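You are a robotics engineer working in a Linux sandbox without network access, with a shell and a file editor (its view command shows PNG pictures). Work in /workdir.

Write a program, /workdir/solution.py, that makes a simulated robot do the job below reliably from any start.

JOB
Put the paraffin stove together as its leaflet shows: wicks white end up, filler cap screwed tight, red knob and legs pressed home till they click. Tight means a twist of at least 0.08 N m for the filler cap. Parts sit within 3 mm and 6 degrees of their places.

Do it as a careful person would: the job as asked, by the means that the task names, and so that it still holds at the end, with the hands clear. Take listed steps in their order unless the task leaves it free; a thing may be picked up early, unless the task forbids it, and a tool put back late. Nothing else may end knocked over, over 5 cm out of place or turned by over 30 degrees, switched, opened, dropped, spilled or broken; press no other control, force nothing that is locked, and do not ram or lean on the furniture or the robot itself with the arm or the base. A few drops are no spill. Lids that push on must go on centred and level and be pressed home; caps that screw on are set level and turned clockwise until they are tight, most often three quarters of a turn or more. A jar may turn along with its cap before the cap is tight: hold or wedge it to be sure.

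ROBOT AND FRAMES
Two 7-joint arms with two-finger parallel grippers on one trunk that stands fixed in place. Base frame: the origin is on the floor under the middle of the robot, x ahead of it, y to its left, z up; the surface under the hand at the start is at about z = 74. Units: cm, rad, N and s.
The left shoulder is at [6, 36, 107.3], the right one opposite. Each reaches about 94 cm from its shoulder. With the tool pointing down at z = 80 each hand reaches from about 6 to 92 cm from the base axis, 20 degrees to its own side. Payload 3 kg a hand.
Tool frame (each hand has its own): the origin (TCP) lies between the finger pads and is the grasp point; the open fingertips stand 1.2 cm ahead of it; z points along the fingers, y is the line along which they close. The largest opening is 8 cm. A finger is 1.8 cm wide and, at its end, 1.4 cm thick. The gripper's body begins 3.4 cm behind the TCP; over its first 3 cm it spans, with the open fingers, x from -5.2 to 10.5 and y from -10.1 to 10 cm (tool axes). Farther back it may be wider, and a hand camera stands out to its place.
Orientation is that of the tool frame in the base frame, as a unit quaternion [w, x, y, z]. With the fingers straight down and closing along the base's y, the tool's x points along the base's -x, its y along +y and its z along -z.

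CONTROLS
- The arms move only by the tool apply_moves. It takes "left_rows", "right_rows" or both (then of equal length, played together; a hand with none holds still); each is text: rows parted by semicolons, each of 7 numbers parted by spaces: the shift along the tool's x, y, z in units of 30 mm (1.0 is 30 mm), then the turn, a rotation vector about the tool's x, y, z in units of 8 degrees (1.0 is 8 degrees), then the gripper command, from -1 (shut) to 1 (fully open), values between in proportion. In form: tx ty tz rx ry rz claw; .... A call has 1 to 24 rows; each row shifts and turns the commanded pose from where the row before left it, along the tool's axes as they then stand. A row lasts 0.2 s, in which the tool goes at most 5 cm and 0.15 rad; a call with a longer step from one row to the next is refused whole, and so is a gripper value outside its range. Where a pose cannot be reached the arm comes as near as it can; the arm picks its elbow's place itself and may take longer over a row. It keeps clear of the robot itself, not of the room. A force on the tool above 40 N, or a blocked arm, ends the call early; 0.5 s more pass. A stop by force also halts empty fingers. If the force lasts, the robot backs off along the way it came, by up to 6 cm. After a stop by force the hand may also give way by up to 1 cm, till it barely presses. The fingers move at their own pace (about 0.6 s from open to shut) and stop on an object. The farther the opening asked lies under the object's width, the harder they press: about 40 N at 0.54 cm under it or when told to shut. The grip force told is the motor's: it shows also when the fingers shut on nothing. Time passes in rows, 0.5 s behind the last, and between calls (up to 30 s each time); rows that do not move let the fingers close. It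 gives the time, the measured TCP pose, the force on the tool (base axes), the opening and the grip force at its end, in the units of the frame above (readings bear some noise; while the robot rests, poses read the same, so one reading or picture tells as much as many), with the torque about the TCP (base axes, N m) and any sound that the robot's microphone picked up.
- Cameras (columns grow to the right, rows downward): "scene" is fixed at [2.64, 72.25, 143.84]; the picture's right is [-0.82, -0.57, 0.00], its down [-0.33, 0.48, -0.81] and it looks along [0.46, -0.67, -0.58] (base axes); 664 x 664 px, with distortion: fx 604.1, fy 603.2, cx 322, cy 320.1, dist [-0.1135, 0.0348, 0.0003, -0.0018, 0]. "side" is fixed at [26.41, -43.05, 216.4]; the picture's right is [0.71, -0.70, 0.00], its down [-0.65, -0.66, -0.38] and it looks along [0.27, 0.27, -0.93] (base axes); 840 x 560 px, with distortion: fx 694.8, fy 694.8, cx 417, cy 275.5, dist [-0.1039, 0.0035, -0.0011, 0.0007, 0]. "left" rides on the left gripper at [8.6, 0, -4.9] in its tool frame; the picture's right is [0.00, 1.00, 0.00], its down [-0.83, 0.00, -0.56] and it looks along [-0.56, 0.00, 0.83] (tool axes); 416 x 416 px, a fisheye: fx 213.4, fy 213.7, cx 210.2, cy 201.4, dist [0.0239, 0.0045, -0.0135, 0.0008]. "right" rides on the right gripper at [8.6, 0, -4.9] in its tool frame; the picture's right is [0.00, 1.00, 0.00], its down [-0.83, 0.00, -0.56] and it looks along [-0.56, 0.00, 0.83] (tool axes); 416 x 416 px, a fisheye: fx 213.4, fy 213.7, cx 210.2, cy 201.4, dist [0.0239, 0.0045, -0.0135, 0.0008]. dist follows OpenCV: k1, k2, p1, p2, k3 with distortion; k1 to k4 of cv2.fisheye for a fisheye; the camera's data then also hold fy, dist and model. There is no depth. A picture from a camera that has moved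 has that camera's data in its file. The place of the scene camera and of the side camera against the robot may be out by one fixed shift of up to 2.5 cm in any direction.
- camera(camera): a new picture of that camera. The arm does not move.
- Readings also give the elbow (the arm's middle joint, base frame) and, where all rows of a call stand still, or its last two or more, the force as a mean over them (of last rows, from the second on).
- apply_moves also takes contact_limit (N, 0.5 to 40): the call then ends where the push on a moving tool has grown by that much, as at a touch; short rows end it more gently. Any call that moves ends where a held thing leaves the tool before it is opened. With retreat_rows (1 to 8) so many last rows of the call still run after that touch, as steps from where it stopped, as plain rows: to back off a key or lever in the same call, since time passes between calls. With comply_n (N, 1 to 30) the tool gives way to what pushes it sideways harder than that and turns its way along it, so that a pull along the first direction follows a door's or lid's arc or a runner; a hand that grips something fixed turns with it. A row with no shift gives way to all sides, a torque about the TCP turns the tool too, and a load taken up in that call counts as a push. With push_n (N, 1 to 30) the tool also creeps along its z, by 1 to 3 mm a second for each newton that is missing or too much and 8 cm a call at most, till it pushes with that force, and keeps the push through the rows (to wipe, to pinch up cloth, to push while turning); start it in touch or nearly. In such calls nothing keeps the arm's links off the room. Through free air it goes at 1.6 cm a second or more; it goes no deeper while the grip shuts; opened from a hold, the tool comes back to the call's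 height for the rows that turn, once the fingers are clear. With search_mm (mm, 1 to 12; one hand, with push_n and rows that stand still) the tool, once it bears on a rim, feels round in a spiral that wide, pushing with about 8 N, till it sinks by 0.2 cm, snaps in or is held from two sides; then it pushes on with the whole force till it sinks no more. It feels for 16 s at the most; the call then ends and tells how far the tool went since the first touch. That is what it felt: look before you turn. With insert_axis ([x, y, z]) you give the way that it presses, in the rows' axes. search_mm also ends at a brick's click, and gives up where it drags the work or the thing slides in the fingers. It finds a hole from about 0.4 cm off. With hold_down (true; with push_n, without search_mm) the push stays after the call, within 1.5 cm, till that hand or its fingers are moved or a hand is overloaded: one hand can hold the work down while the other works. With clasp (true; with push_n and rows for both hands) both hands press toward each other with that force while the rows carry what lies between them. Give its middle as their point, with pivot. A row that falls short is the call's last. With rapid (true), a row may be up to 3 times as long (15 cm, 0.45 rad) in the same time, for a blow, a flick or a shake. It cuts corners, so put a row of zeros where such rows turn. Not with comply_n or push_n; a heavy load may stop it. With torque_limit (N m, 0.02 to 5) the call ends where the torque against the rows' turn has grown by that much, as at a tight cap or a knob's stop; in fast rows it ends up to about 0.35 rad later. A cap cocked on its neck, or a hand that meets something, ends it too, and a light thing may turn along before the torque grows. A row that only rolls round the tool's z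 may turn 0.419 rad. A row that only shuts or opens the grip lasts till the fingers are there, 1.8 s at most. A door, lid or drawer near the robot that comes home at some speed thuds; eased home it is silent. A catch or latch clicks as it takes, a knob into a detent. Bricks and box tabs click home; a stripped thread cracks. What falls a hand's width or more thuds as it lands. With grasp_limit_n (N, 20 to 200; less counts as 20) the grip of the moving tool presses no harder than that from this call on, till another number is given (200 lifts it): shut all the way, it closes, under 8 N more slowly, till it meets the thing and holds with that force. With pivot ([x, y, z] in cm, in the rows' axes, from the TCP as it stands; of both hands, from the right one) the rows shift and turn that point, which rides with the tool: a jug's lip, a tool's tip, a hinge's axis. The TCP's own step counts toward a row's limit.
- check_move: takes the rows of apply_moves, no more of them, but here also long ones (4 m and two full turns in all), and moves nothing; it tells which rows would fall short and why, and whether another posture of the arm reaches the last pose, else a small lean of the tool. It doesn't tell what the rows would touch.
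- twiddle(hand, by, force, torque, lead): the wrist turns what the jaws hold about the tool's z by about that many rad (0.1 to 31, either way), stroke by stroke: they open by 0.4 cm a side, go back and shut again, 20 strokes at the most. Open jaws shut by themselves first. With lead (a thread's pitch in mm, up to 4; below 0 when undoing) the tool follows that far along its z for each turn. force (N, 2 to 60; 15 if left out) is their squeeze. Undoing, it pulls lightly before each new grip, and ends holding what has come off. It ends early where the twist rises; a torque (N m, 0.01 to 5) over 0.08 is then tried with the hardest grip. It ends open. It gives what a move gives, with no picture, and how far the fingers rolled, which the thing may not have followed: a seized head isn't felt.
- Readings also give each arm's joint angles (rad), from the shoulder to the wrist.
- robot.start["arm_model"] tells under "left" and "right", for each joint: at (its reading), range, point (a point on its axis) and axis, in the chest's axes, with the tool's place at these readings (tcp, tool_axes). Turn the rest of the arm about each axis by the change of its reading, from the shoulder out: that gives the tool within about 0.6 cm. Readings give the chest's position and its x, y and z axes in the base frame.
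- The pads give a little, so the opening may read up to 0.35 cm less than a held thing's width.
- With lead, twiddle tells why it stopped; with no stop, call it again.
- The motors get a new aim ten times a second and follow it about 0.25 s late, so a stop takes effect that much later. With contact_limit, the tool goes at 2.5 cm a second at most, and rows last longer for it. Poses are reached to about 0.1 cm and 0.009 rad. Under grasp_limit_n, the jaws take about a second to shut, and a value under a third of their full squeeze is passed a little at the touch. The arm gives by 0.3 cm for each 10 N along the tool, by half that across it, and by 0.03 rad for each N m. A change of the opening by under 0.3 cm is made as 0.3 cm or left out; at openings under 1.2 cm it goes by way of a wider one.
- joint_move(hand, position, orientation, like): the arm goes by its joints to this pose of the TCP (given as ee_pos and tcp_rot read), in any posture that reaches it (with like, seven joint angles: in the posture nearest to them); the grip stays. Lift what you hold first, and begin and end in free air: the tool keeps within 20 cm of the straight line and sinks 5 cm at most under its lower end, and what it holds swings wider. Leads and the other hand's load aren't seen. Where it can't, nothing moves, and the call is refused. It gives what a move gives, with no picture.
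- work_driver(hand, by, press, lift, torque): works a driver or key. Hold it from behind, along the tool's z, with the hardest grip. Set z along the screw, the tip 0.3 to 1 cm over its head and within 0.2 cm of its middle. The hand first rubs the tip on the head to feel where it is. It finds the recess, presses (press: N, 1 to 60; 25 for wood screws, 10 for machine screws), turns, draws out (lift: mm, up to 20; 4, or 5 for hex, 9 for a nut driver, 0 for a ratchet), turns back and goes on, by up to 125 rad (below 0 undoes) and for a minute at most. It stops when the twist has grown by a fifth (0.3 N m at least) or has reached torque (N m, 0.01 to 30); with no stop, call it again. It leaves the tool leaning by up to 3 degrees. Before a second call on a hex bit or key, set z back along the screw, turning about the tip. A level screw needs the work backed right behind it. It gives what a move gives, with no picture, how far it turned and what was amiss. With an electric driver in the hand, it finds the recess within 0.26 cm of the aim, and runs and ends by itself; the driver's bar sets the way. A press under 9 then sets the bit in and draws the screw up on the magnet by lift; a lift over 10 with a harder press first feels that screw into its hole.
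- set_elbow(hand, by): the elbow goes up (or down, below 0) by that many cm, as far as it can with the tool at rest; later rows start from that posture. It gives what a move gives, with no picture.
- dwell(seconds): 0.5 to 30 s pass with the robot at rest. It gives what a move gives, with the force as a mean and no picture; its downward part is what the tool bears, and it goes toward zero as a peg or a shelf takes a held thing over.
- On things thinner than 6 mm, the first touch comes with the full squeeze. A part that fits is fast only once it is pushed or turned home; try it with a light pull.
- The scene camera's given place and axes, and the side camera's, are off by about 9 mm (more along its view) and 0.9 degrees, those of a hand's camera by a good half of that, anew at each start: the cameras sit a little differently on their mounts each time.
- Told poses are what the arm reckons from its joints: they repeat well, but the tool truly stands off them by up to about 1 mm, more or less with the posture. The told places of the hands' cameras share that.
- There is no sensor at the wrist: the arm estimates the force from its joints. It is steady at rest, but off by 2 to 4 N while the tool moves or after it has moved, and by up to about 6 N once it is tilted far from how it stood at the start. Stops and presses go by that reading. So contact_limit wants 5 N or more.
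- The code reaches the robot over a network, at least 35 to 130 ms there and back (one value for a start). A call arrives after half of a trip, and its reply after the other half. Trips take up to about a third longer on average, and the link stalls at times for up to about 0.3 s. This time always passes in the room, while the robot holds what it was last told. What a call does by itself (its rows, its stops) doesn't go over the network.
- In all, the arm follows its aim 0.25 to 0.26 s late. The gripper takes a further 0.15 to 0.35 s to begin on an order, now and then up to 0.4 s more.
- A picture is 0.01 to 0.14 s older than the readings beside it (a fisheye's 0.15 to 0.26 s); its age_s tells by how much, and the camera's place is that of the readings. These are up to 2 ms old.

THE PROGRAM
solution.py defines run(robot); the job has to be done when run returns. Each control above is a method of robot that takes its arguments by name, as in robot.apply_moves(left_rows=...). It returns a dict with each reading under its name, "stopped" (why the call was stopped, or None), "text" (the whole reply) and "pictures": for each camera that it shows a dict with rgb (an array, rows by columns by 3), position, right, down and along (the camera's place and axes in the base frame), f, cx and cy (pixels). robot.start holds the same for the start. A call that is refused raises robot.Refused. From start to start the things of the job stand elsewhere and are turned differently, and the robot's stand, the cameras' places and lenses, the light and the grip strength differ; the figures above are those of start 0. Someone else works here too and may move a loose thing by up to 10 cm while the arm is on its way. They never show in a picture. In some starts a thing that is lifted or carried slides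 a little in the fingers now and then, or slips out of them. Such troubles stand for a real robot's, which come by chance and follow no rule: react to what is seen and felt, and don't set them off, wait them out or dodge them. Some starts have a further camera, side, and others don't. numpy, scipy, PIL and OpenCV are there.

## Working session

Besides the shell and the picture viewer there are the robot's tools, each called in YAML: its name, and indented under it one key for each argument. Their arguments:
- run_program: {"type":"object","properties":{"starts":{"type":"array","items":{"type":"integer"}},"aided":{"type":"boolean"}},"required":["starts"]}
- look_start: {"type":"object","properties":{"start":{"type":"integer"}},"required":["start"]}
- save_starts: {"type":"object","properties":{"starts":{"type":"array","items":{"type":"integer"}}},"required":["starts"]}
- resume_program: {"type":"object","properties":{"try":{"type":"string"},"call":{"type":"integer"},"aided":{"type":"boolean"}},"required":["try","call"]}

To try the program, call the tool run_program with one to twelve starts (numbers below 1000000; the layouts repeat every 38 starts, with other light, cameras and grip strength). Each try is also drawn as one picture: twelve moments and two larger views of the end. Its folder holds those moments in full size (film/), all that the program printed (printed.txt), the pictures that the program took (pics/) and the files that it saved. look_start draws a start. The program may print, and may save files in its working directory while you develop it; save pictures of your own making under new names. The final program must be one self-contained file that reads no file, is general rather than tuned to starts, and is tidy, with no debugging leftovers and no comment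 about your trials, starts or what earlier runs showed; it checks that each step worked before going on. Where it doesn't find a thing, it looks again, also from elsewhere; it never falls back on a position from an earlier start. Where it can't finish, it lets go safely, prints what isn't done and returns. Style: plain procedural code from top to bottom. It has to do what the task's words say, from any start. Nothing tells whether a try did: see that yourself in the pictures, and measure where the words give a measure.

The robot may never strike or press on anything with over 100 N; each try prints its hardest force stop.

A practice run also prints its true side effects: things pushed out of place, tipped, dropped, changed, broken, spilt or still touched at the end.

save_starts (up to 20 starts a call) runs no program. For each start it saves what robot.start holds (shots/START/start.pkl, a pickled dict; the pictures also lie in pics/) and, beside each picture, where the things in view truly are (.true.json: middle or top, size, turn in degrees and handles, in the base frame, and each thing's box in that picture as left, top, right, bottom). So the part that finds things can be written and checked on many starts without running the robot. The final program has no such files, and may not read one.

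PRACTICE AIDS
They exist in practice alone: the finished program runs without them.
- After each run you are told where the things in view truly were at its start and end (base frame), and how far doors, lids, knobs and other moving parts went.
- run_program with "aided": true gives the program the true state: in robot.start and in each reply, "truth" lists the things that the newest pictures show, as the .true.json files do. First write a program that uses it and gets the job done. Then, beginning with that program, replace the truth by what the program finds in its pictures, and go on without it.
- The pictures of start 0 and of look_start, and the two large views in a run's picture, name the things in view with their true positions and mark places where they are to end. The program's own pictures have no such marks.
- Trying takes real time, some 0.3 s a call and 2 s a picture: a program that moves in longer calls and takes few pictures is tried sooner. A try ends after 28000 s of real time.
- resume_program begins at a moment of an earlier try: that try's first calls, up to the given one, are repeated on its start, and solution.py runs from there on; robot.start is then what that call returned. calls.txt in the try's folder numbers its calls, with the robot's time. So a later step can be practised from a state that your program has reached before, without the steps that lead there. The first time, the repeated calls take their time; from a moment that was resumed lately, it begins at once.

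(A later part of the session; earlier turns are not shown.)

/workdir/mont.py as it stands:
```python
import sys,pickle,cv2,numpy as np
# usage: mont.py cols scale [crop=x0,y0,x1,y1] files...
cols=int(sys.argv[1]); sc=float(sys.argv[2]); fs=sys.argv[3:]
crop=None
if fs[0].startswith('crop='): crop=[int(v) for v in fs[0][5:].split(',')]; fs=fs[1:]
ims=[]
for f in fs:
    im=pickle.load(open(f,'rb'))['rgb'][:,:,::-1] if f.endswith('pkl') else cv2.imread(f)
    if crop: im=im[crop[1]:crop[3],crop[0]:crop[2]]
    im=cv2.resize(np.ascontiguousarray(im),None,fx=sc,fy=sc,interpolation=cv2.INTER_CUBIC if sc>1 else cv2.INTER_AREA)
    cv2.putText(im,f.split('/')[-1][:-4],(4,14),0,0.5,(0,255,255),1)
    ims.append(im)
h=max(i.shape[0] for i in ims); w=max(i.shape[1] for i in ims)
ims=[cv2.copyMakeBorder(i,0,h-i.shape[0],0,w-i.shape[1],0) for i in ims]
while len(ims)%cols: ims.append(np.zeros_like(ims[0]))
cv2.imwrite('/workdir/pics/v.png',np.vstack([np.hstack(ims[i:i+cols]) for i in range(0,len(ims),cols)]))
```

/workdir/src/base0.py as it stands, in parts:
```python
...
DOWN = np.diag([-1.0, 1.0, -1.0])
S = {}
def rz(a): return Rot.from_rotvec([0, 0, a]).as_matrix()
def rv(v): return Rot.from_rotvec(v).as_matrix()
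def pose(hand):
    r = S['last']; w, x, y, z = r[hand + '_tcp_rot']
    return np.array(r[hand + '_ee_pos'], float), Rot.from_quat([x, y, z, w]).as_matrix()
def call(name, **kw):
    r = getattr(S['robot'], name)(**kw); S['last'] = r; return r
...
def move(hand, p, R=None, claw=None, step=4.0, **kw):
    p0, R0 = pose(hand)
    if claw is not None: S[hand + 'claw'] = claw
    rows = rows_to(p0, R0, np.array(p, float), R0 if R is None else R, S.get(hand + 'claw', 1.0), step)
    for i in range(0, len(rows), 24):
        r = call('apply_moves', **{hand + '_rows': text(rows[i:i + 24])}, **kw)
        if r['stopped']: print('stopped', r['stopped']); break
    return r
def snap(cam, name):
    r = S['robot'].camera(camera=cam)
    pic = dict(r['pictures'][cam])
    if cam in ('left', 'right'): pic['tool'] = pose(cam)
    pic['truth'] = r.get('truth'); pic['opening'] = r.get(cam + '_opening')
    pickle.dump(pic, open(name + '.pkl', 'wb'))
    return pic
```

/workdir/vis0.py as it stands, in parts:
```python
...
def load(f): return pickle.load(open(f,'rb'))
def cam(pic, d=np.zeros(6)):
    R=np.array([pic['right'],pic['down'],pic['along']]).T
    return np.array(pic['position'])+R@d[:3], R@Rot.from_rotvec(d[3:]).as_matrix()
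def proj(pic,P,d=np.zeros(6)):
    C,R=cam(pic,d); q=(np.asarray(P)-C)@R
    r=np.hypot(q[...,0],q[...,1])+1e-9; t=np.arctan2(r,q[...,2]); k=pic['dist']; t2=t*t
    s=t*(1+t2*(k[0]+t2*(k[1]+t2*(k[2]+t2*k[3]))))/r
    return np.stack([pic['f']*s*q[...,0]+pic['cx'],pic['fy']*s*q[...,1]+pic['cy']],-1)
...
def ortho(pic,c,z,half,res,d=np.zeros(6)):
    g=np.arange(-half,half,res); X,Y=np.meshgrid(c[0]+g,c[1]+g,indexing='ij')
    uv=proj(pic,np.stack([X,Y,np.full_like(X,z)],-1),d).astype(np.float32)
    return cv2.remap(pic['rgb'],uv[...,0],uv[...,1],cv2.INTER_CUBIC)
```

View /workdir/pics/v.png

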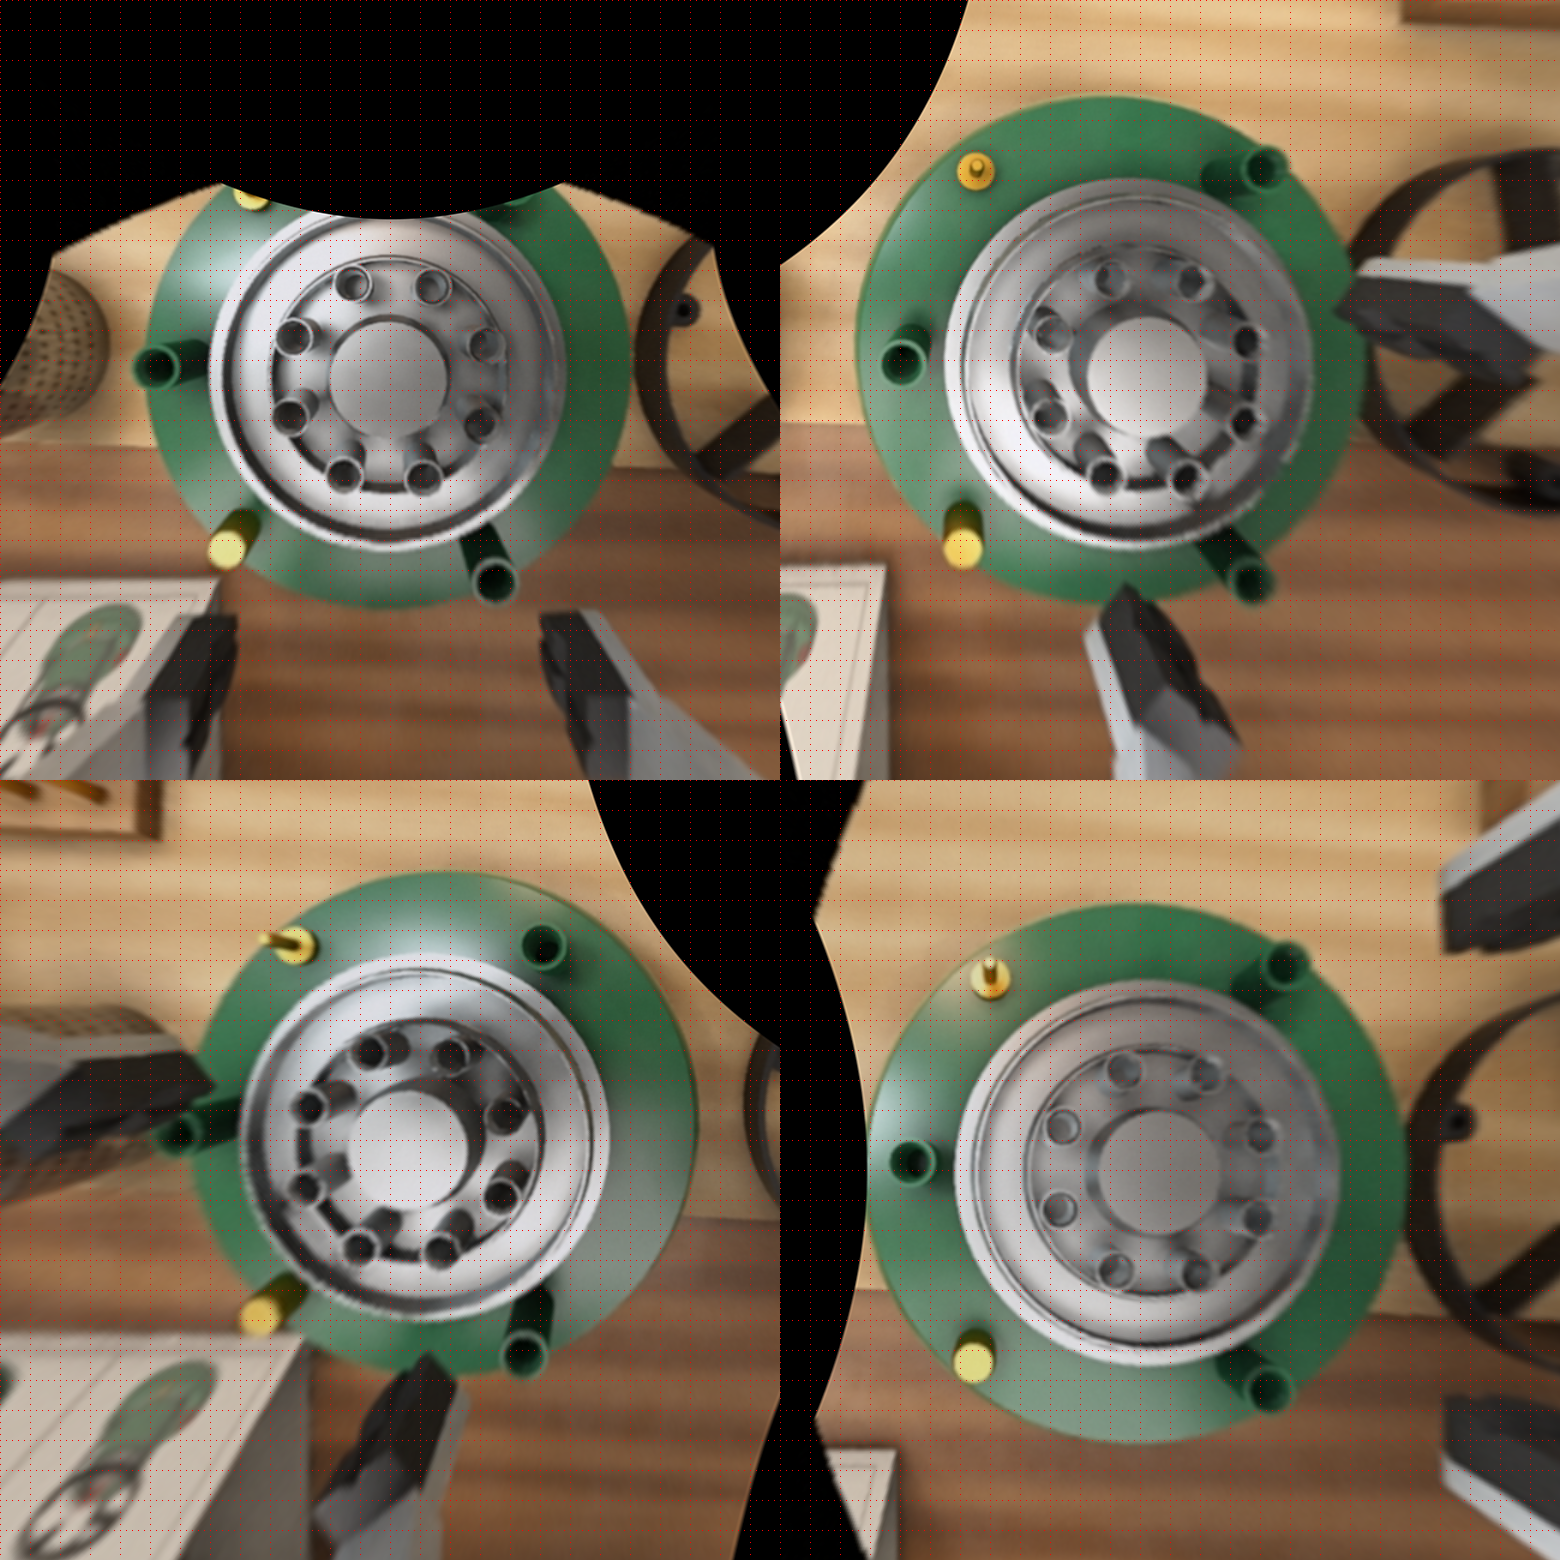

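```bash
cd /workdir; cat > ba0.py <<'E'
from vis0 import *
np.set_printoptions(precision=3,suppress=True,linewidth=150)
V={2:(0,0,dict(boss=(388,378),t0=(353,284),t1=(432,287),t2=(485,343),t3=(482,424),t4=(424,478),t5=(344,475),t6=(291,416),t7=(294,337),A=(156,369),B=(495,582),neck=(227,550))),
3:(780,0,dict(boss=(1147,377),t0=(1112,279),t1=(1193,282),t2=(1247,340),t3=(1245,421),t4=(1186,478),t5=(1104,474),t6=(1049,415),t7=(1052,331),A=(903,362),B=(1251,582),C=(1266,168),neck=(963,549),fl=(976,171),sp=(978,166))),
4:(0,780,dict(boss=(408,1150),t0=(371,1053),t1=(453,1056),t2=(505,1113),t3=(501,1195),t4=(442,1252),t5=(361,1248),t6=(306,1189),t7=(309,1108),A=(176,1135),B=(524,1355),C=(543,947),neck=(260,1317),fl=(298,945),sp=(266,938))),
7:(780,780,dict(boss=(1160,1173),t0=(1122,1073),t1=(1205,1076),t2=(1262,1136),t3=(1258,1219),t4=(1198,1275),t5=(1114,1271),t6=(1058,1210),t7=(1062,1127),A=(912,1163),B=(1270,1391),C=(1288,964),neck=(973,1363),fl=(990,980),sp=(990,964)))}
names=list(V[3][2]); obs=[]
for k,(ox,oy,D) in V.items():
    p=load(f'runs/004_start0/tank{k}.pkl')
    for n,(c,r) in D.items():
        P=np.array([68.9-13+(r-oy)/30,7.3-13+(c-ox)/30,83]); obs.append((p,names.index(n),proj(p,P),P))
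x0=np.zeros(6+3*len(names))
for p,i,uv,P in obs: x0[6+3*i:9+3*i]=P
def res(x): return np.concatenate([proj(p,x[6+3*i:9+3*i],x[:6])-uv for p,i,uv,P in obs]+[x[:3]/0.5*0.3,x[3:6]/0.01*0.3])
s=least_squares(res,x0); print(s.x[:6],np.std(s.fun))
X=s.x[6:].reshape(-1,3); c=X[1:9].mean(0); print(c)
for n,P in zip(names,X): print(n,P,round(np.hypot(*(P-c)[:2]),2),round(np.degrees(np.arctan2(P[1]-c[1],P[0]-c[0]))+3,1))
E
python3 ba0.py
```

```text
[ 0.024  0.039  0.177  0.015  0.01  -0.006] 0.4475959769878105
[68.862  7.314 81.708]
boss [68.837  7.321 81.635] 0.03 168.3
t0 [65.252  5.953 81.696] 3.86 -156.3
t1 [65.335  8.95  81.675] 3.89 158.1
t2 [67.439 10.938 81.723] 3.89 114.4
t3 [70.443 10.834 81.738] 3.86 68.8
t4 [72.501  8.694 81.734] 3.89 23.8
t5 [72.42   5.705 81.694] 3.9 -21.3
t6 [70.256  3.675 81.695] 3.9 -66.0
t7 [67.248  3.764 81.711] 3.9 -111.4
A [68.611 -1.835 81.179] 9.15 -88.6
B [76.902 11.621 81.167] 9.12 31.2
C [61.068 12.168 81.18 ] 9.18 151.1
neck [76.495  0.539 80.331] 10.21 -38.6
fl [60.776  0.969 79.374] 10.28 -138.9
sp [60.839  1.015 80.728] 10.2 -138.9
```

```bash
cd /workdir
cat > src/e2.py <<'E'
def run(robot):
    S['robot'] = robot; S['last'] = robot.start
    np.set_printoptions(precision=2, suppress=True)
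    c = np.array([68.87, 7.31, 82.0])
    move('right', [50, -35, 108], DOWN)
    k = 0
    for hand in ('left', 'right'):
        for yaw, tx, ty, d, h in [(0, 0, 0, 3, 12), (0, 0, 0.45, 0, 7), (0, 0, -0.4, 10, 10), (0, 0.45, 0, 4, 10), (0, -0.45, 0, 4, 10), (1.2, 0, 0, 4, 8), (-1.2, 0, 0, 4, 8), (0,0,0,5,4)]:
            R = rz(yaw) @ DOWN @ rv([tx, ty, 0])
            p = c - R[:, 2] * h - R[:, 0] * d
            r = move(hand, p, R)
            call('dwell', seconds=0.5)
            snap(hand, 'tank%d' % k); k += 1
        if hand == 'left':
            move(hand, c + [0, 0, 8], DOWN, claw=-1)
            call('dwell', seconds=1.0)
            snap(hand, 'shut')
            yaw = math.radians(-2.5)
            for name, rad, ang, z0 in [('boss', 0, 0, 85), ('neck', 10.2, -40, 84), ('spindle', 10.2, -140, 84), ('socket', 9.15, 150, 84), ('tank', 10.2, 90, 83), ('plate', 6.1, 90, 84), ('board', 14.5, 180, 79)]:
                a = yaw + math.radians(ang)
                p = c + rad * np.array([math.cos(a), math.sin(a), 0])
                R = rz((a + math.pi / 2) % math.pi - math.pi / 2) @ DOWN
                p[2] = 87; move(hand, p, R)
                p[2] = z0; move(hand, p, R)
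                call('dwell', seconds=0.5); f0 = S['last']['left_ft_force']
                p[2] = z0 - 5; r = move(hand, p, R, step=0.25, contact_limit=5)
                print(name, pose(hand)[0], f0, r['left_ft_force'], r['time_s'])
                p[2] = 87; move(hand, p, R)
            move('left', [52, 35, 105], DOWN, claw=1)
E
cat src/base0.py src/e2.py > solution.py
```

```text
(no output)
```

run_program:
  starts: [0]

```text
start 0: the program ran to its end; ended at 112 s after 88 calls; force stops 0; side effects: none; picture: runs/005_start0/film.png
truly, at the start (base frame, cm): stove tank middle [68.9, 7.3, 79.1], turned -3.0 degrees; wick middle [46.1, -14.4, 77.5], turned -93.0 degrees; wick middle [45.9, -18.4, 77.5], turned -93.0 degrees; wick middle [45.7, -22.4, 77.5], turned -93.0 degrees; wick middle [45.5, -26.4, 77.5], turned -93.0 degrees; wick middle [51.1, -14.6, 77.5], turned -93.0 degrees; wick middle [50.9, -18.6, 77.5], turned -93.0 degrees; wick middle [50.7, -22.6, 77.5], turned -93.0 degrees; heat shield middle [60.5, -33.1, 80.0], turned -178.0 degrees; wick middle [50.5, -26.6, 77.5], turned -93.0 degrees; inner flame sleeve middle [79.2, -31.7, 76.8], turned -96.0 degrees; outer flame sleeve middle [68.5, -16.5, 79.3], turned -93.0 degrees; pan support middle [69.6, 34.3, 76.6], turned -21.0 degrees; stove leg middle [48.9, 36.5, 81.5], turned -93.0 degrees; stove leg middle [48.7, 31.0, 81.5], turned -93.0 degrees; filler cap middle [43.4, 36.3, 75.6], turned 132.0 degrees
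truly, at the end (base frame, cm): stove tank middle [68.9, 7.3, 79.1], turned -3.0 degrees; wick middle [46.1, -14.4, 77.5], turned -93.0 degrees; wick middle [45.9, -18.4, 77.5], turned -93.0 degrees; wick middle [45.7, -22.4, 77.5], turned -93.0 degrees; wick middle [45.5, -26.4, 77.5], turned -93.0 degrees; wick middle [51.1, -14.6, 77.5], turned -93.0 degrees; wick middle [50.9, -18.6, 77.5], turned -93.0 degrees; wick middle [50.7, -22.6, 77.5], turned -93.0 degrees; heat shield middle [60.5, -33.1, 80.0], turned -178.0 degrees; wick middle [50.5, -26.6, 77.5], turned -93.0 degrees; inner flame sleeve middle [79.2, -31.7, 76.8], turned -96.0 degrees; outer flame sleeve middle [68.5, -16.5, 79.3], turned -93.0 degrees; pan support middle [69.6, 34.3, 76.6], turned -21.0 degrees; stove leg middle [48.9, 36.5, 81.5], turned -93.0 degrees; stove leg middle [48.7, 31.0, 81.5], turned -93.0 degrees; filler cap middle [43.4, 36.3, 75.6], turned 132.0 degrees
stopped stopped in row 6 (left hand): the force on the tool changed by as much as was asked; the commanded pose now lies on the row's line, as far along as the tool got
boss [68.82  7.33 84.01] [-0.4, -0.4, -0.6] [-1.3, 0.1, -0.7] 38.5
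stopped stopped in row 7 (left hand): the force on the tool changed by as much as was asked; the commanded pose now lies on the row's line, as far along as the tool got
neck [76.48  0.43 82.81] [0.1, 0.1, -0.7] [0.1, 0.6, 0.0] 45.0
stopped stopped in row 6 (left hand): the force on the tool changed by as much as was asked; the commanded pose now lies on the row's line, as far along as the tool got
spindle [60.79  1.1  83.22] [0.0, -0.2, -1.4] [-0.7, 0.6, -1.0] 52.0
stopped stopped in row 4 (left hand): the force on the tool changed by as much as was asked; the commanded pose now lies on the row's line, as far along as the tool got
socket [61.27 12.18 83.61] [-0.3, 0.0, -0.1] [-0.4, 0.0, -0.3] 58.4
stopped stopped in row 8 (left hand): the force on the tool changed by as much as was asked; the commanded pose now lies on the row's line, as far along as the tool got
tank [69.38 17.54 81.61] [-0.3, -0.1, -0.7] [-1.7, 0.8, 0.1] 67.0
stopped stopped in row 4 (left hand): the force on the tool changed by as much as was asked; the commanded pose now lies on the row's line, as far along as the tool got
plate [69.2  13.31 83.53] [-0.4, 0.2, 0.0] [-0.9, 0.2, 0.3] 72.1
stopped stopped in row 13 (left hand): the force on the tool changed by as much as was asked; the commanded pose now lies on the row's line, as far along as the tool got
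board [54.36  7.84 76.42] [-0.6, 0.7, -0.8] [-0.3, -0.9, -0.7] 81.0
```

```bash
cd /workdir; python3 mont.py 2 2 runs/005_start0/{tank1,tank15,tank11,shut}.pkl
```

```text
(no output)
```

View /workdir/pics/v.png

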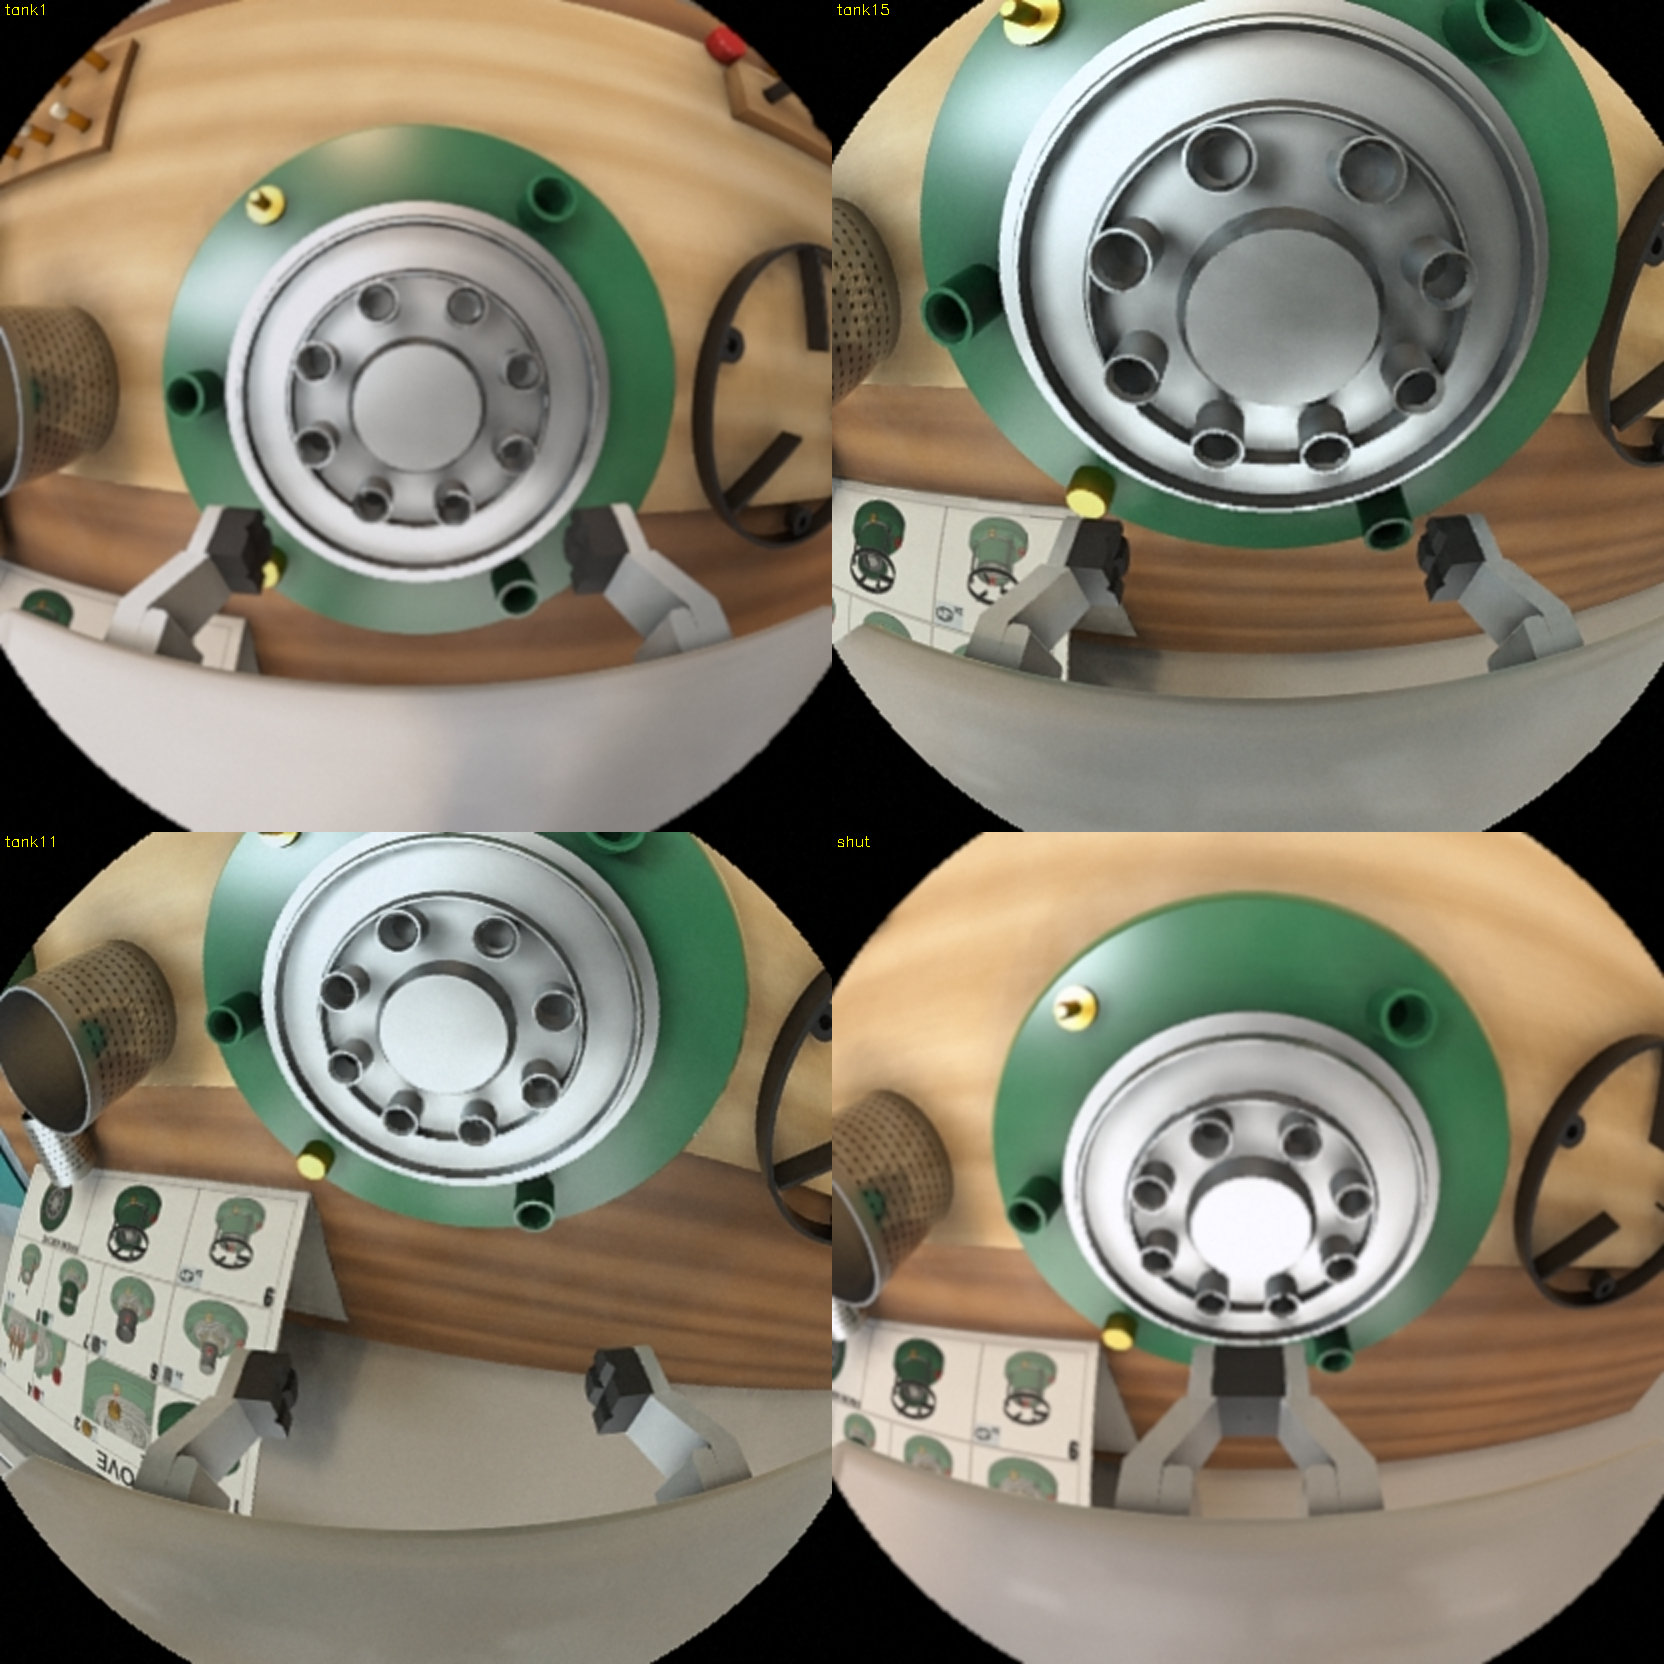

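```bash
cd /workdir; cat > geo0.py <<'E'
from vis0 import *
import sys
np.set_printoptions(precision=3,suppress=True,linewidth=150)
def chans(p):
    im=cv2.GaussianBlur(p['rgb'].astype(np.float32),(0,0),0.5); r,g,b=im[...,0],im[...,1],im[...,2]
    s=r+g+b+30
    p['ch']=dict(green=(g-r)/s*3,lum=np.log(s)*1.0,yel=((r+g)/2-b)/s*3,lin=s/400, gl=(g-r)/400*3)
G=dict(x=68.87,y=7.31,yaw=-0.04,rt=3.9,zt=82.9,rr=0.68,rs=9.15,zs=82.4,sr=0.8,R=12,ZR=79.6,ZB=75.2,rp=8.0,zp=81.6,zpb=81.0,rb=2.45,zb=82.9,rn=10.2,an=-40,zn=81.6,nr=0.8,rf=10.2,af=-140,zf=80.6,fr=0.8,as_=30,at=22.5)
def circ(c,r,n): 
    a=np.arange(n)*2*np.pi/n; N=np.stack([np.cos(a),np.sin(a),0*a],1); return c+r*N,N
def model(g,C,sel=None):
    out=[]; c=np.array([g['x'],g['y'],0])
    def at(r,a,z): a=np.radians(a)+g['yaw']; return c+[r*np.cos(a),r*np.sin(a),z]
    for k in range(8): out.append(('lin','ridge')+circ(at(g['rt'],g['at']+45*k,g['zt']),g['rr'],16))
    for k in range(3): out.append(('lum','ridge')+circ(at(g['rs'],g['as_']+120*k,g['zs']),g['sr'],16))
    P,N=circ(at(0,0,g['ZR']),g['R'],90); f=((C-P)*N).sum(1)>0; P[f,2]=g['ZB']; out.append(('green','in',P,N))
    P,N=circ(at(0,0,g['zp']),g['rp'],90); f=((C-P)*N).sum(1)>0; P[f,2]=g['zpb']; out.append(('green','out',P,N))
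    out.append(('lin','in')+circ(at(0,0,g['zb']),g['rb'],40))
    out.append(('lin','in')+circ(at(g['rn'],g['an'],g['zn']),g['nr'],16))
    out.append(('gl','out')+circ(at(g['rf'],g['af'],g['zf']),g['fr'],16))
    return out
def measure(p,d,g,L):
    C,_=cam(p,d); U=[];Nn=[];W=[]
    t=np.arange(-L-3,L+3.01,0.5)
    for ch,kind,P,N in model(g,C):
        u=proj(p,P,d); T=np.cross([0,0,1],N); tu=proj(p,P+0.01*T,d)-u; n=np.stack([tu[:,1],-tu[:,0]],1); n/=np.linalg.norm(n,axis=1)[:,None]
        n*=np.sign(((proj(p,P+0.01*N,d)-u)*n).sum(1))[:,None]
        q=u[:,None]+t[None,:,None]*n[:,None]
        v=map_coordinates(p['ch'][ch],[q[...,1],q[...,0]],order=1,mode='nearest')
        if kind=='ridge': r=v[:,6:-6]-0.5*(v[:,2:-10]+v[:,10:-2])
        else: r=(v[:,4:-8]-v[:,8:-4])*(1 if kind=='in' else -1)
        tt=t[6:-6]; sc=r*np.exp(-0.5*(tt/L)**2); i=np.clip(sc.argmax(1),1,len(tt)-2); k=np.arange(len(u))
        a,b,c=r[k,i-1],r[k,i],r[k,i+1]; den=a-2*b+c; off=tt[i]+0.5*np.clip(0.5*(a-c)/np.where(den<0,den,-1),-1,1)
        w=np.clip(b/0.1,0,1)*(b>=a-1e-3)*(b>=c-1e-3)*(np.hypot(u[:,0]-208,u[:,1]-208)<235)*(u.min(1)>4)*(u[:,0]<411)*(u[:,1]<300)
        U.append(u+off[:,None]*n);Nn.append(n);W.append(w)
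    return np.vstack(U),np.vstack(Nn),np.concatenate(W)
def fit(pics,hs,g,D,free,Ls):
    for L in Ls:
        M=[measure(p,D[h],g,L) for p,h in zip(pics,hs)]
        def unpack(x): gg=dict(g); gg.update(zip(free,x[12:])); return gg,x[:12].reshape(2,6)
        def res(x):
            gg,DD=unpack(x); o=[]
            for p,h,(U,N,W) in zip(pics,hs,M):
                P=np.vstack([m[2] for m in model(gg,cam(p,D[h])[0])]); o.append(((proj(p,P,DD[h])-U)*N).sum(1)*W)
            return np.concatenate(o)
        s=least_squares(res,np.r_[D.ravel(),[g[k] for k in free]],loss='cauchy',f_scale=max(0.4,L/4),x_scale='jac',max_nfev=8)
        g,D=unpack(s.x); print(L,np.median(abs(s.fun[s.fun!=0])))
    return g,D
if __name__=='__main__':
    pics=[load(f'runs/005_start0/tank{k}.pkl') for k in range(16)]; hs=[0]*8+[1]*8
    for p in pics: chans(p)
    D=np.zeros((2,6)); R=cam(pics[0])[1]; D[0]=[ 0.024,0.039,0.177,0.015,0.01,-0.006]; D[0,:3]+=R.T@[0,0,1.2]
    g,D=fit(pics,hs,G,D,['x','y'],[20,12,8,5,4])
    g,D=fit(pics,hs,g,D,[k for k in G if k not in('at','ZB')],[4,3,2,2,1.5])
    print(D,{k:round(v,3) for k,v in g.items()}); pickle.dump((g,D),open('geo0.pkl','wb'))
    ims=[]
    for k in (1,3,10,15):
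        p=pics[k]; im=cv2.resize(p['rgb'][:,:,::-1].copy(),None,fx=2,fy=2,interpolation=cv2.INTER_CUBIC)
        for m in model(g,cam(p,D[hs[k]])[0]):
            for u in proj(p,m[2],D[hs[k]]): cv2.circle(im,tuple(((u*2+0.5)*16).astype(int)),16,(0,0,255),-1,cv2.LINE_AA,4)
        ims.append(im[:640])
    cv2.imwrite('pics/v.png',np.vstack([np.hstack(ims[:2]),np.hstack(ims[2:])]))
E
time python3 geo0.py
```

```text
20 2.0725285177817794
12 1.310792887908358
8 1.051521887520043
5 0.7639606309477232
4 0.5953596179194443
4 0.5277170339956019
3 0.4943380029872078
2 0.2820206283216568
2 0.22926497368778342
1.5 0.18018915875882086
[[ 0.06   0.501 -0.811 -0.002  0.004  0.004]
 [-0.583  0.183 -0.856 -0.005 -0.003  0.001]] {'x': np.float64(68.925), 'y': np.float64(7.317), 'yaw': np.float64(-0.045), 'rt': np.float64(3.908), 'zt': np.float64(82.974), 'rr': np.float64(0.702), 'rs': np.float64(9.232), 'zs': np.float64(82.354), 'sr': np.float64(0.845), 'R': np.float64(11.679), 'ZR': np.float64(80.133), 'ZB': 75.2, 'rp': np.float64(7.69), 'zp': np.float64(81.542), 'zpb': np.float64(81.439), 'rb': np.float64(1.833), 'zb': np.float64(84.072), 'rn': np.float64(10.183), 'an': np.float64(-40.102), 'zn': np.float64(81.559), 'nr': np.float64(0.758), 'rf': np.float64(10.218), 'af': np.float64(-140.074), 'zf': np.float64(80.607), 'fr': np.float64(0.844), 'as_': np.float64(30.006), 'at': 22.5}
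real	0m6.261s
user	0m9.485s
sys	0m0.156s
```

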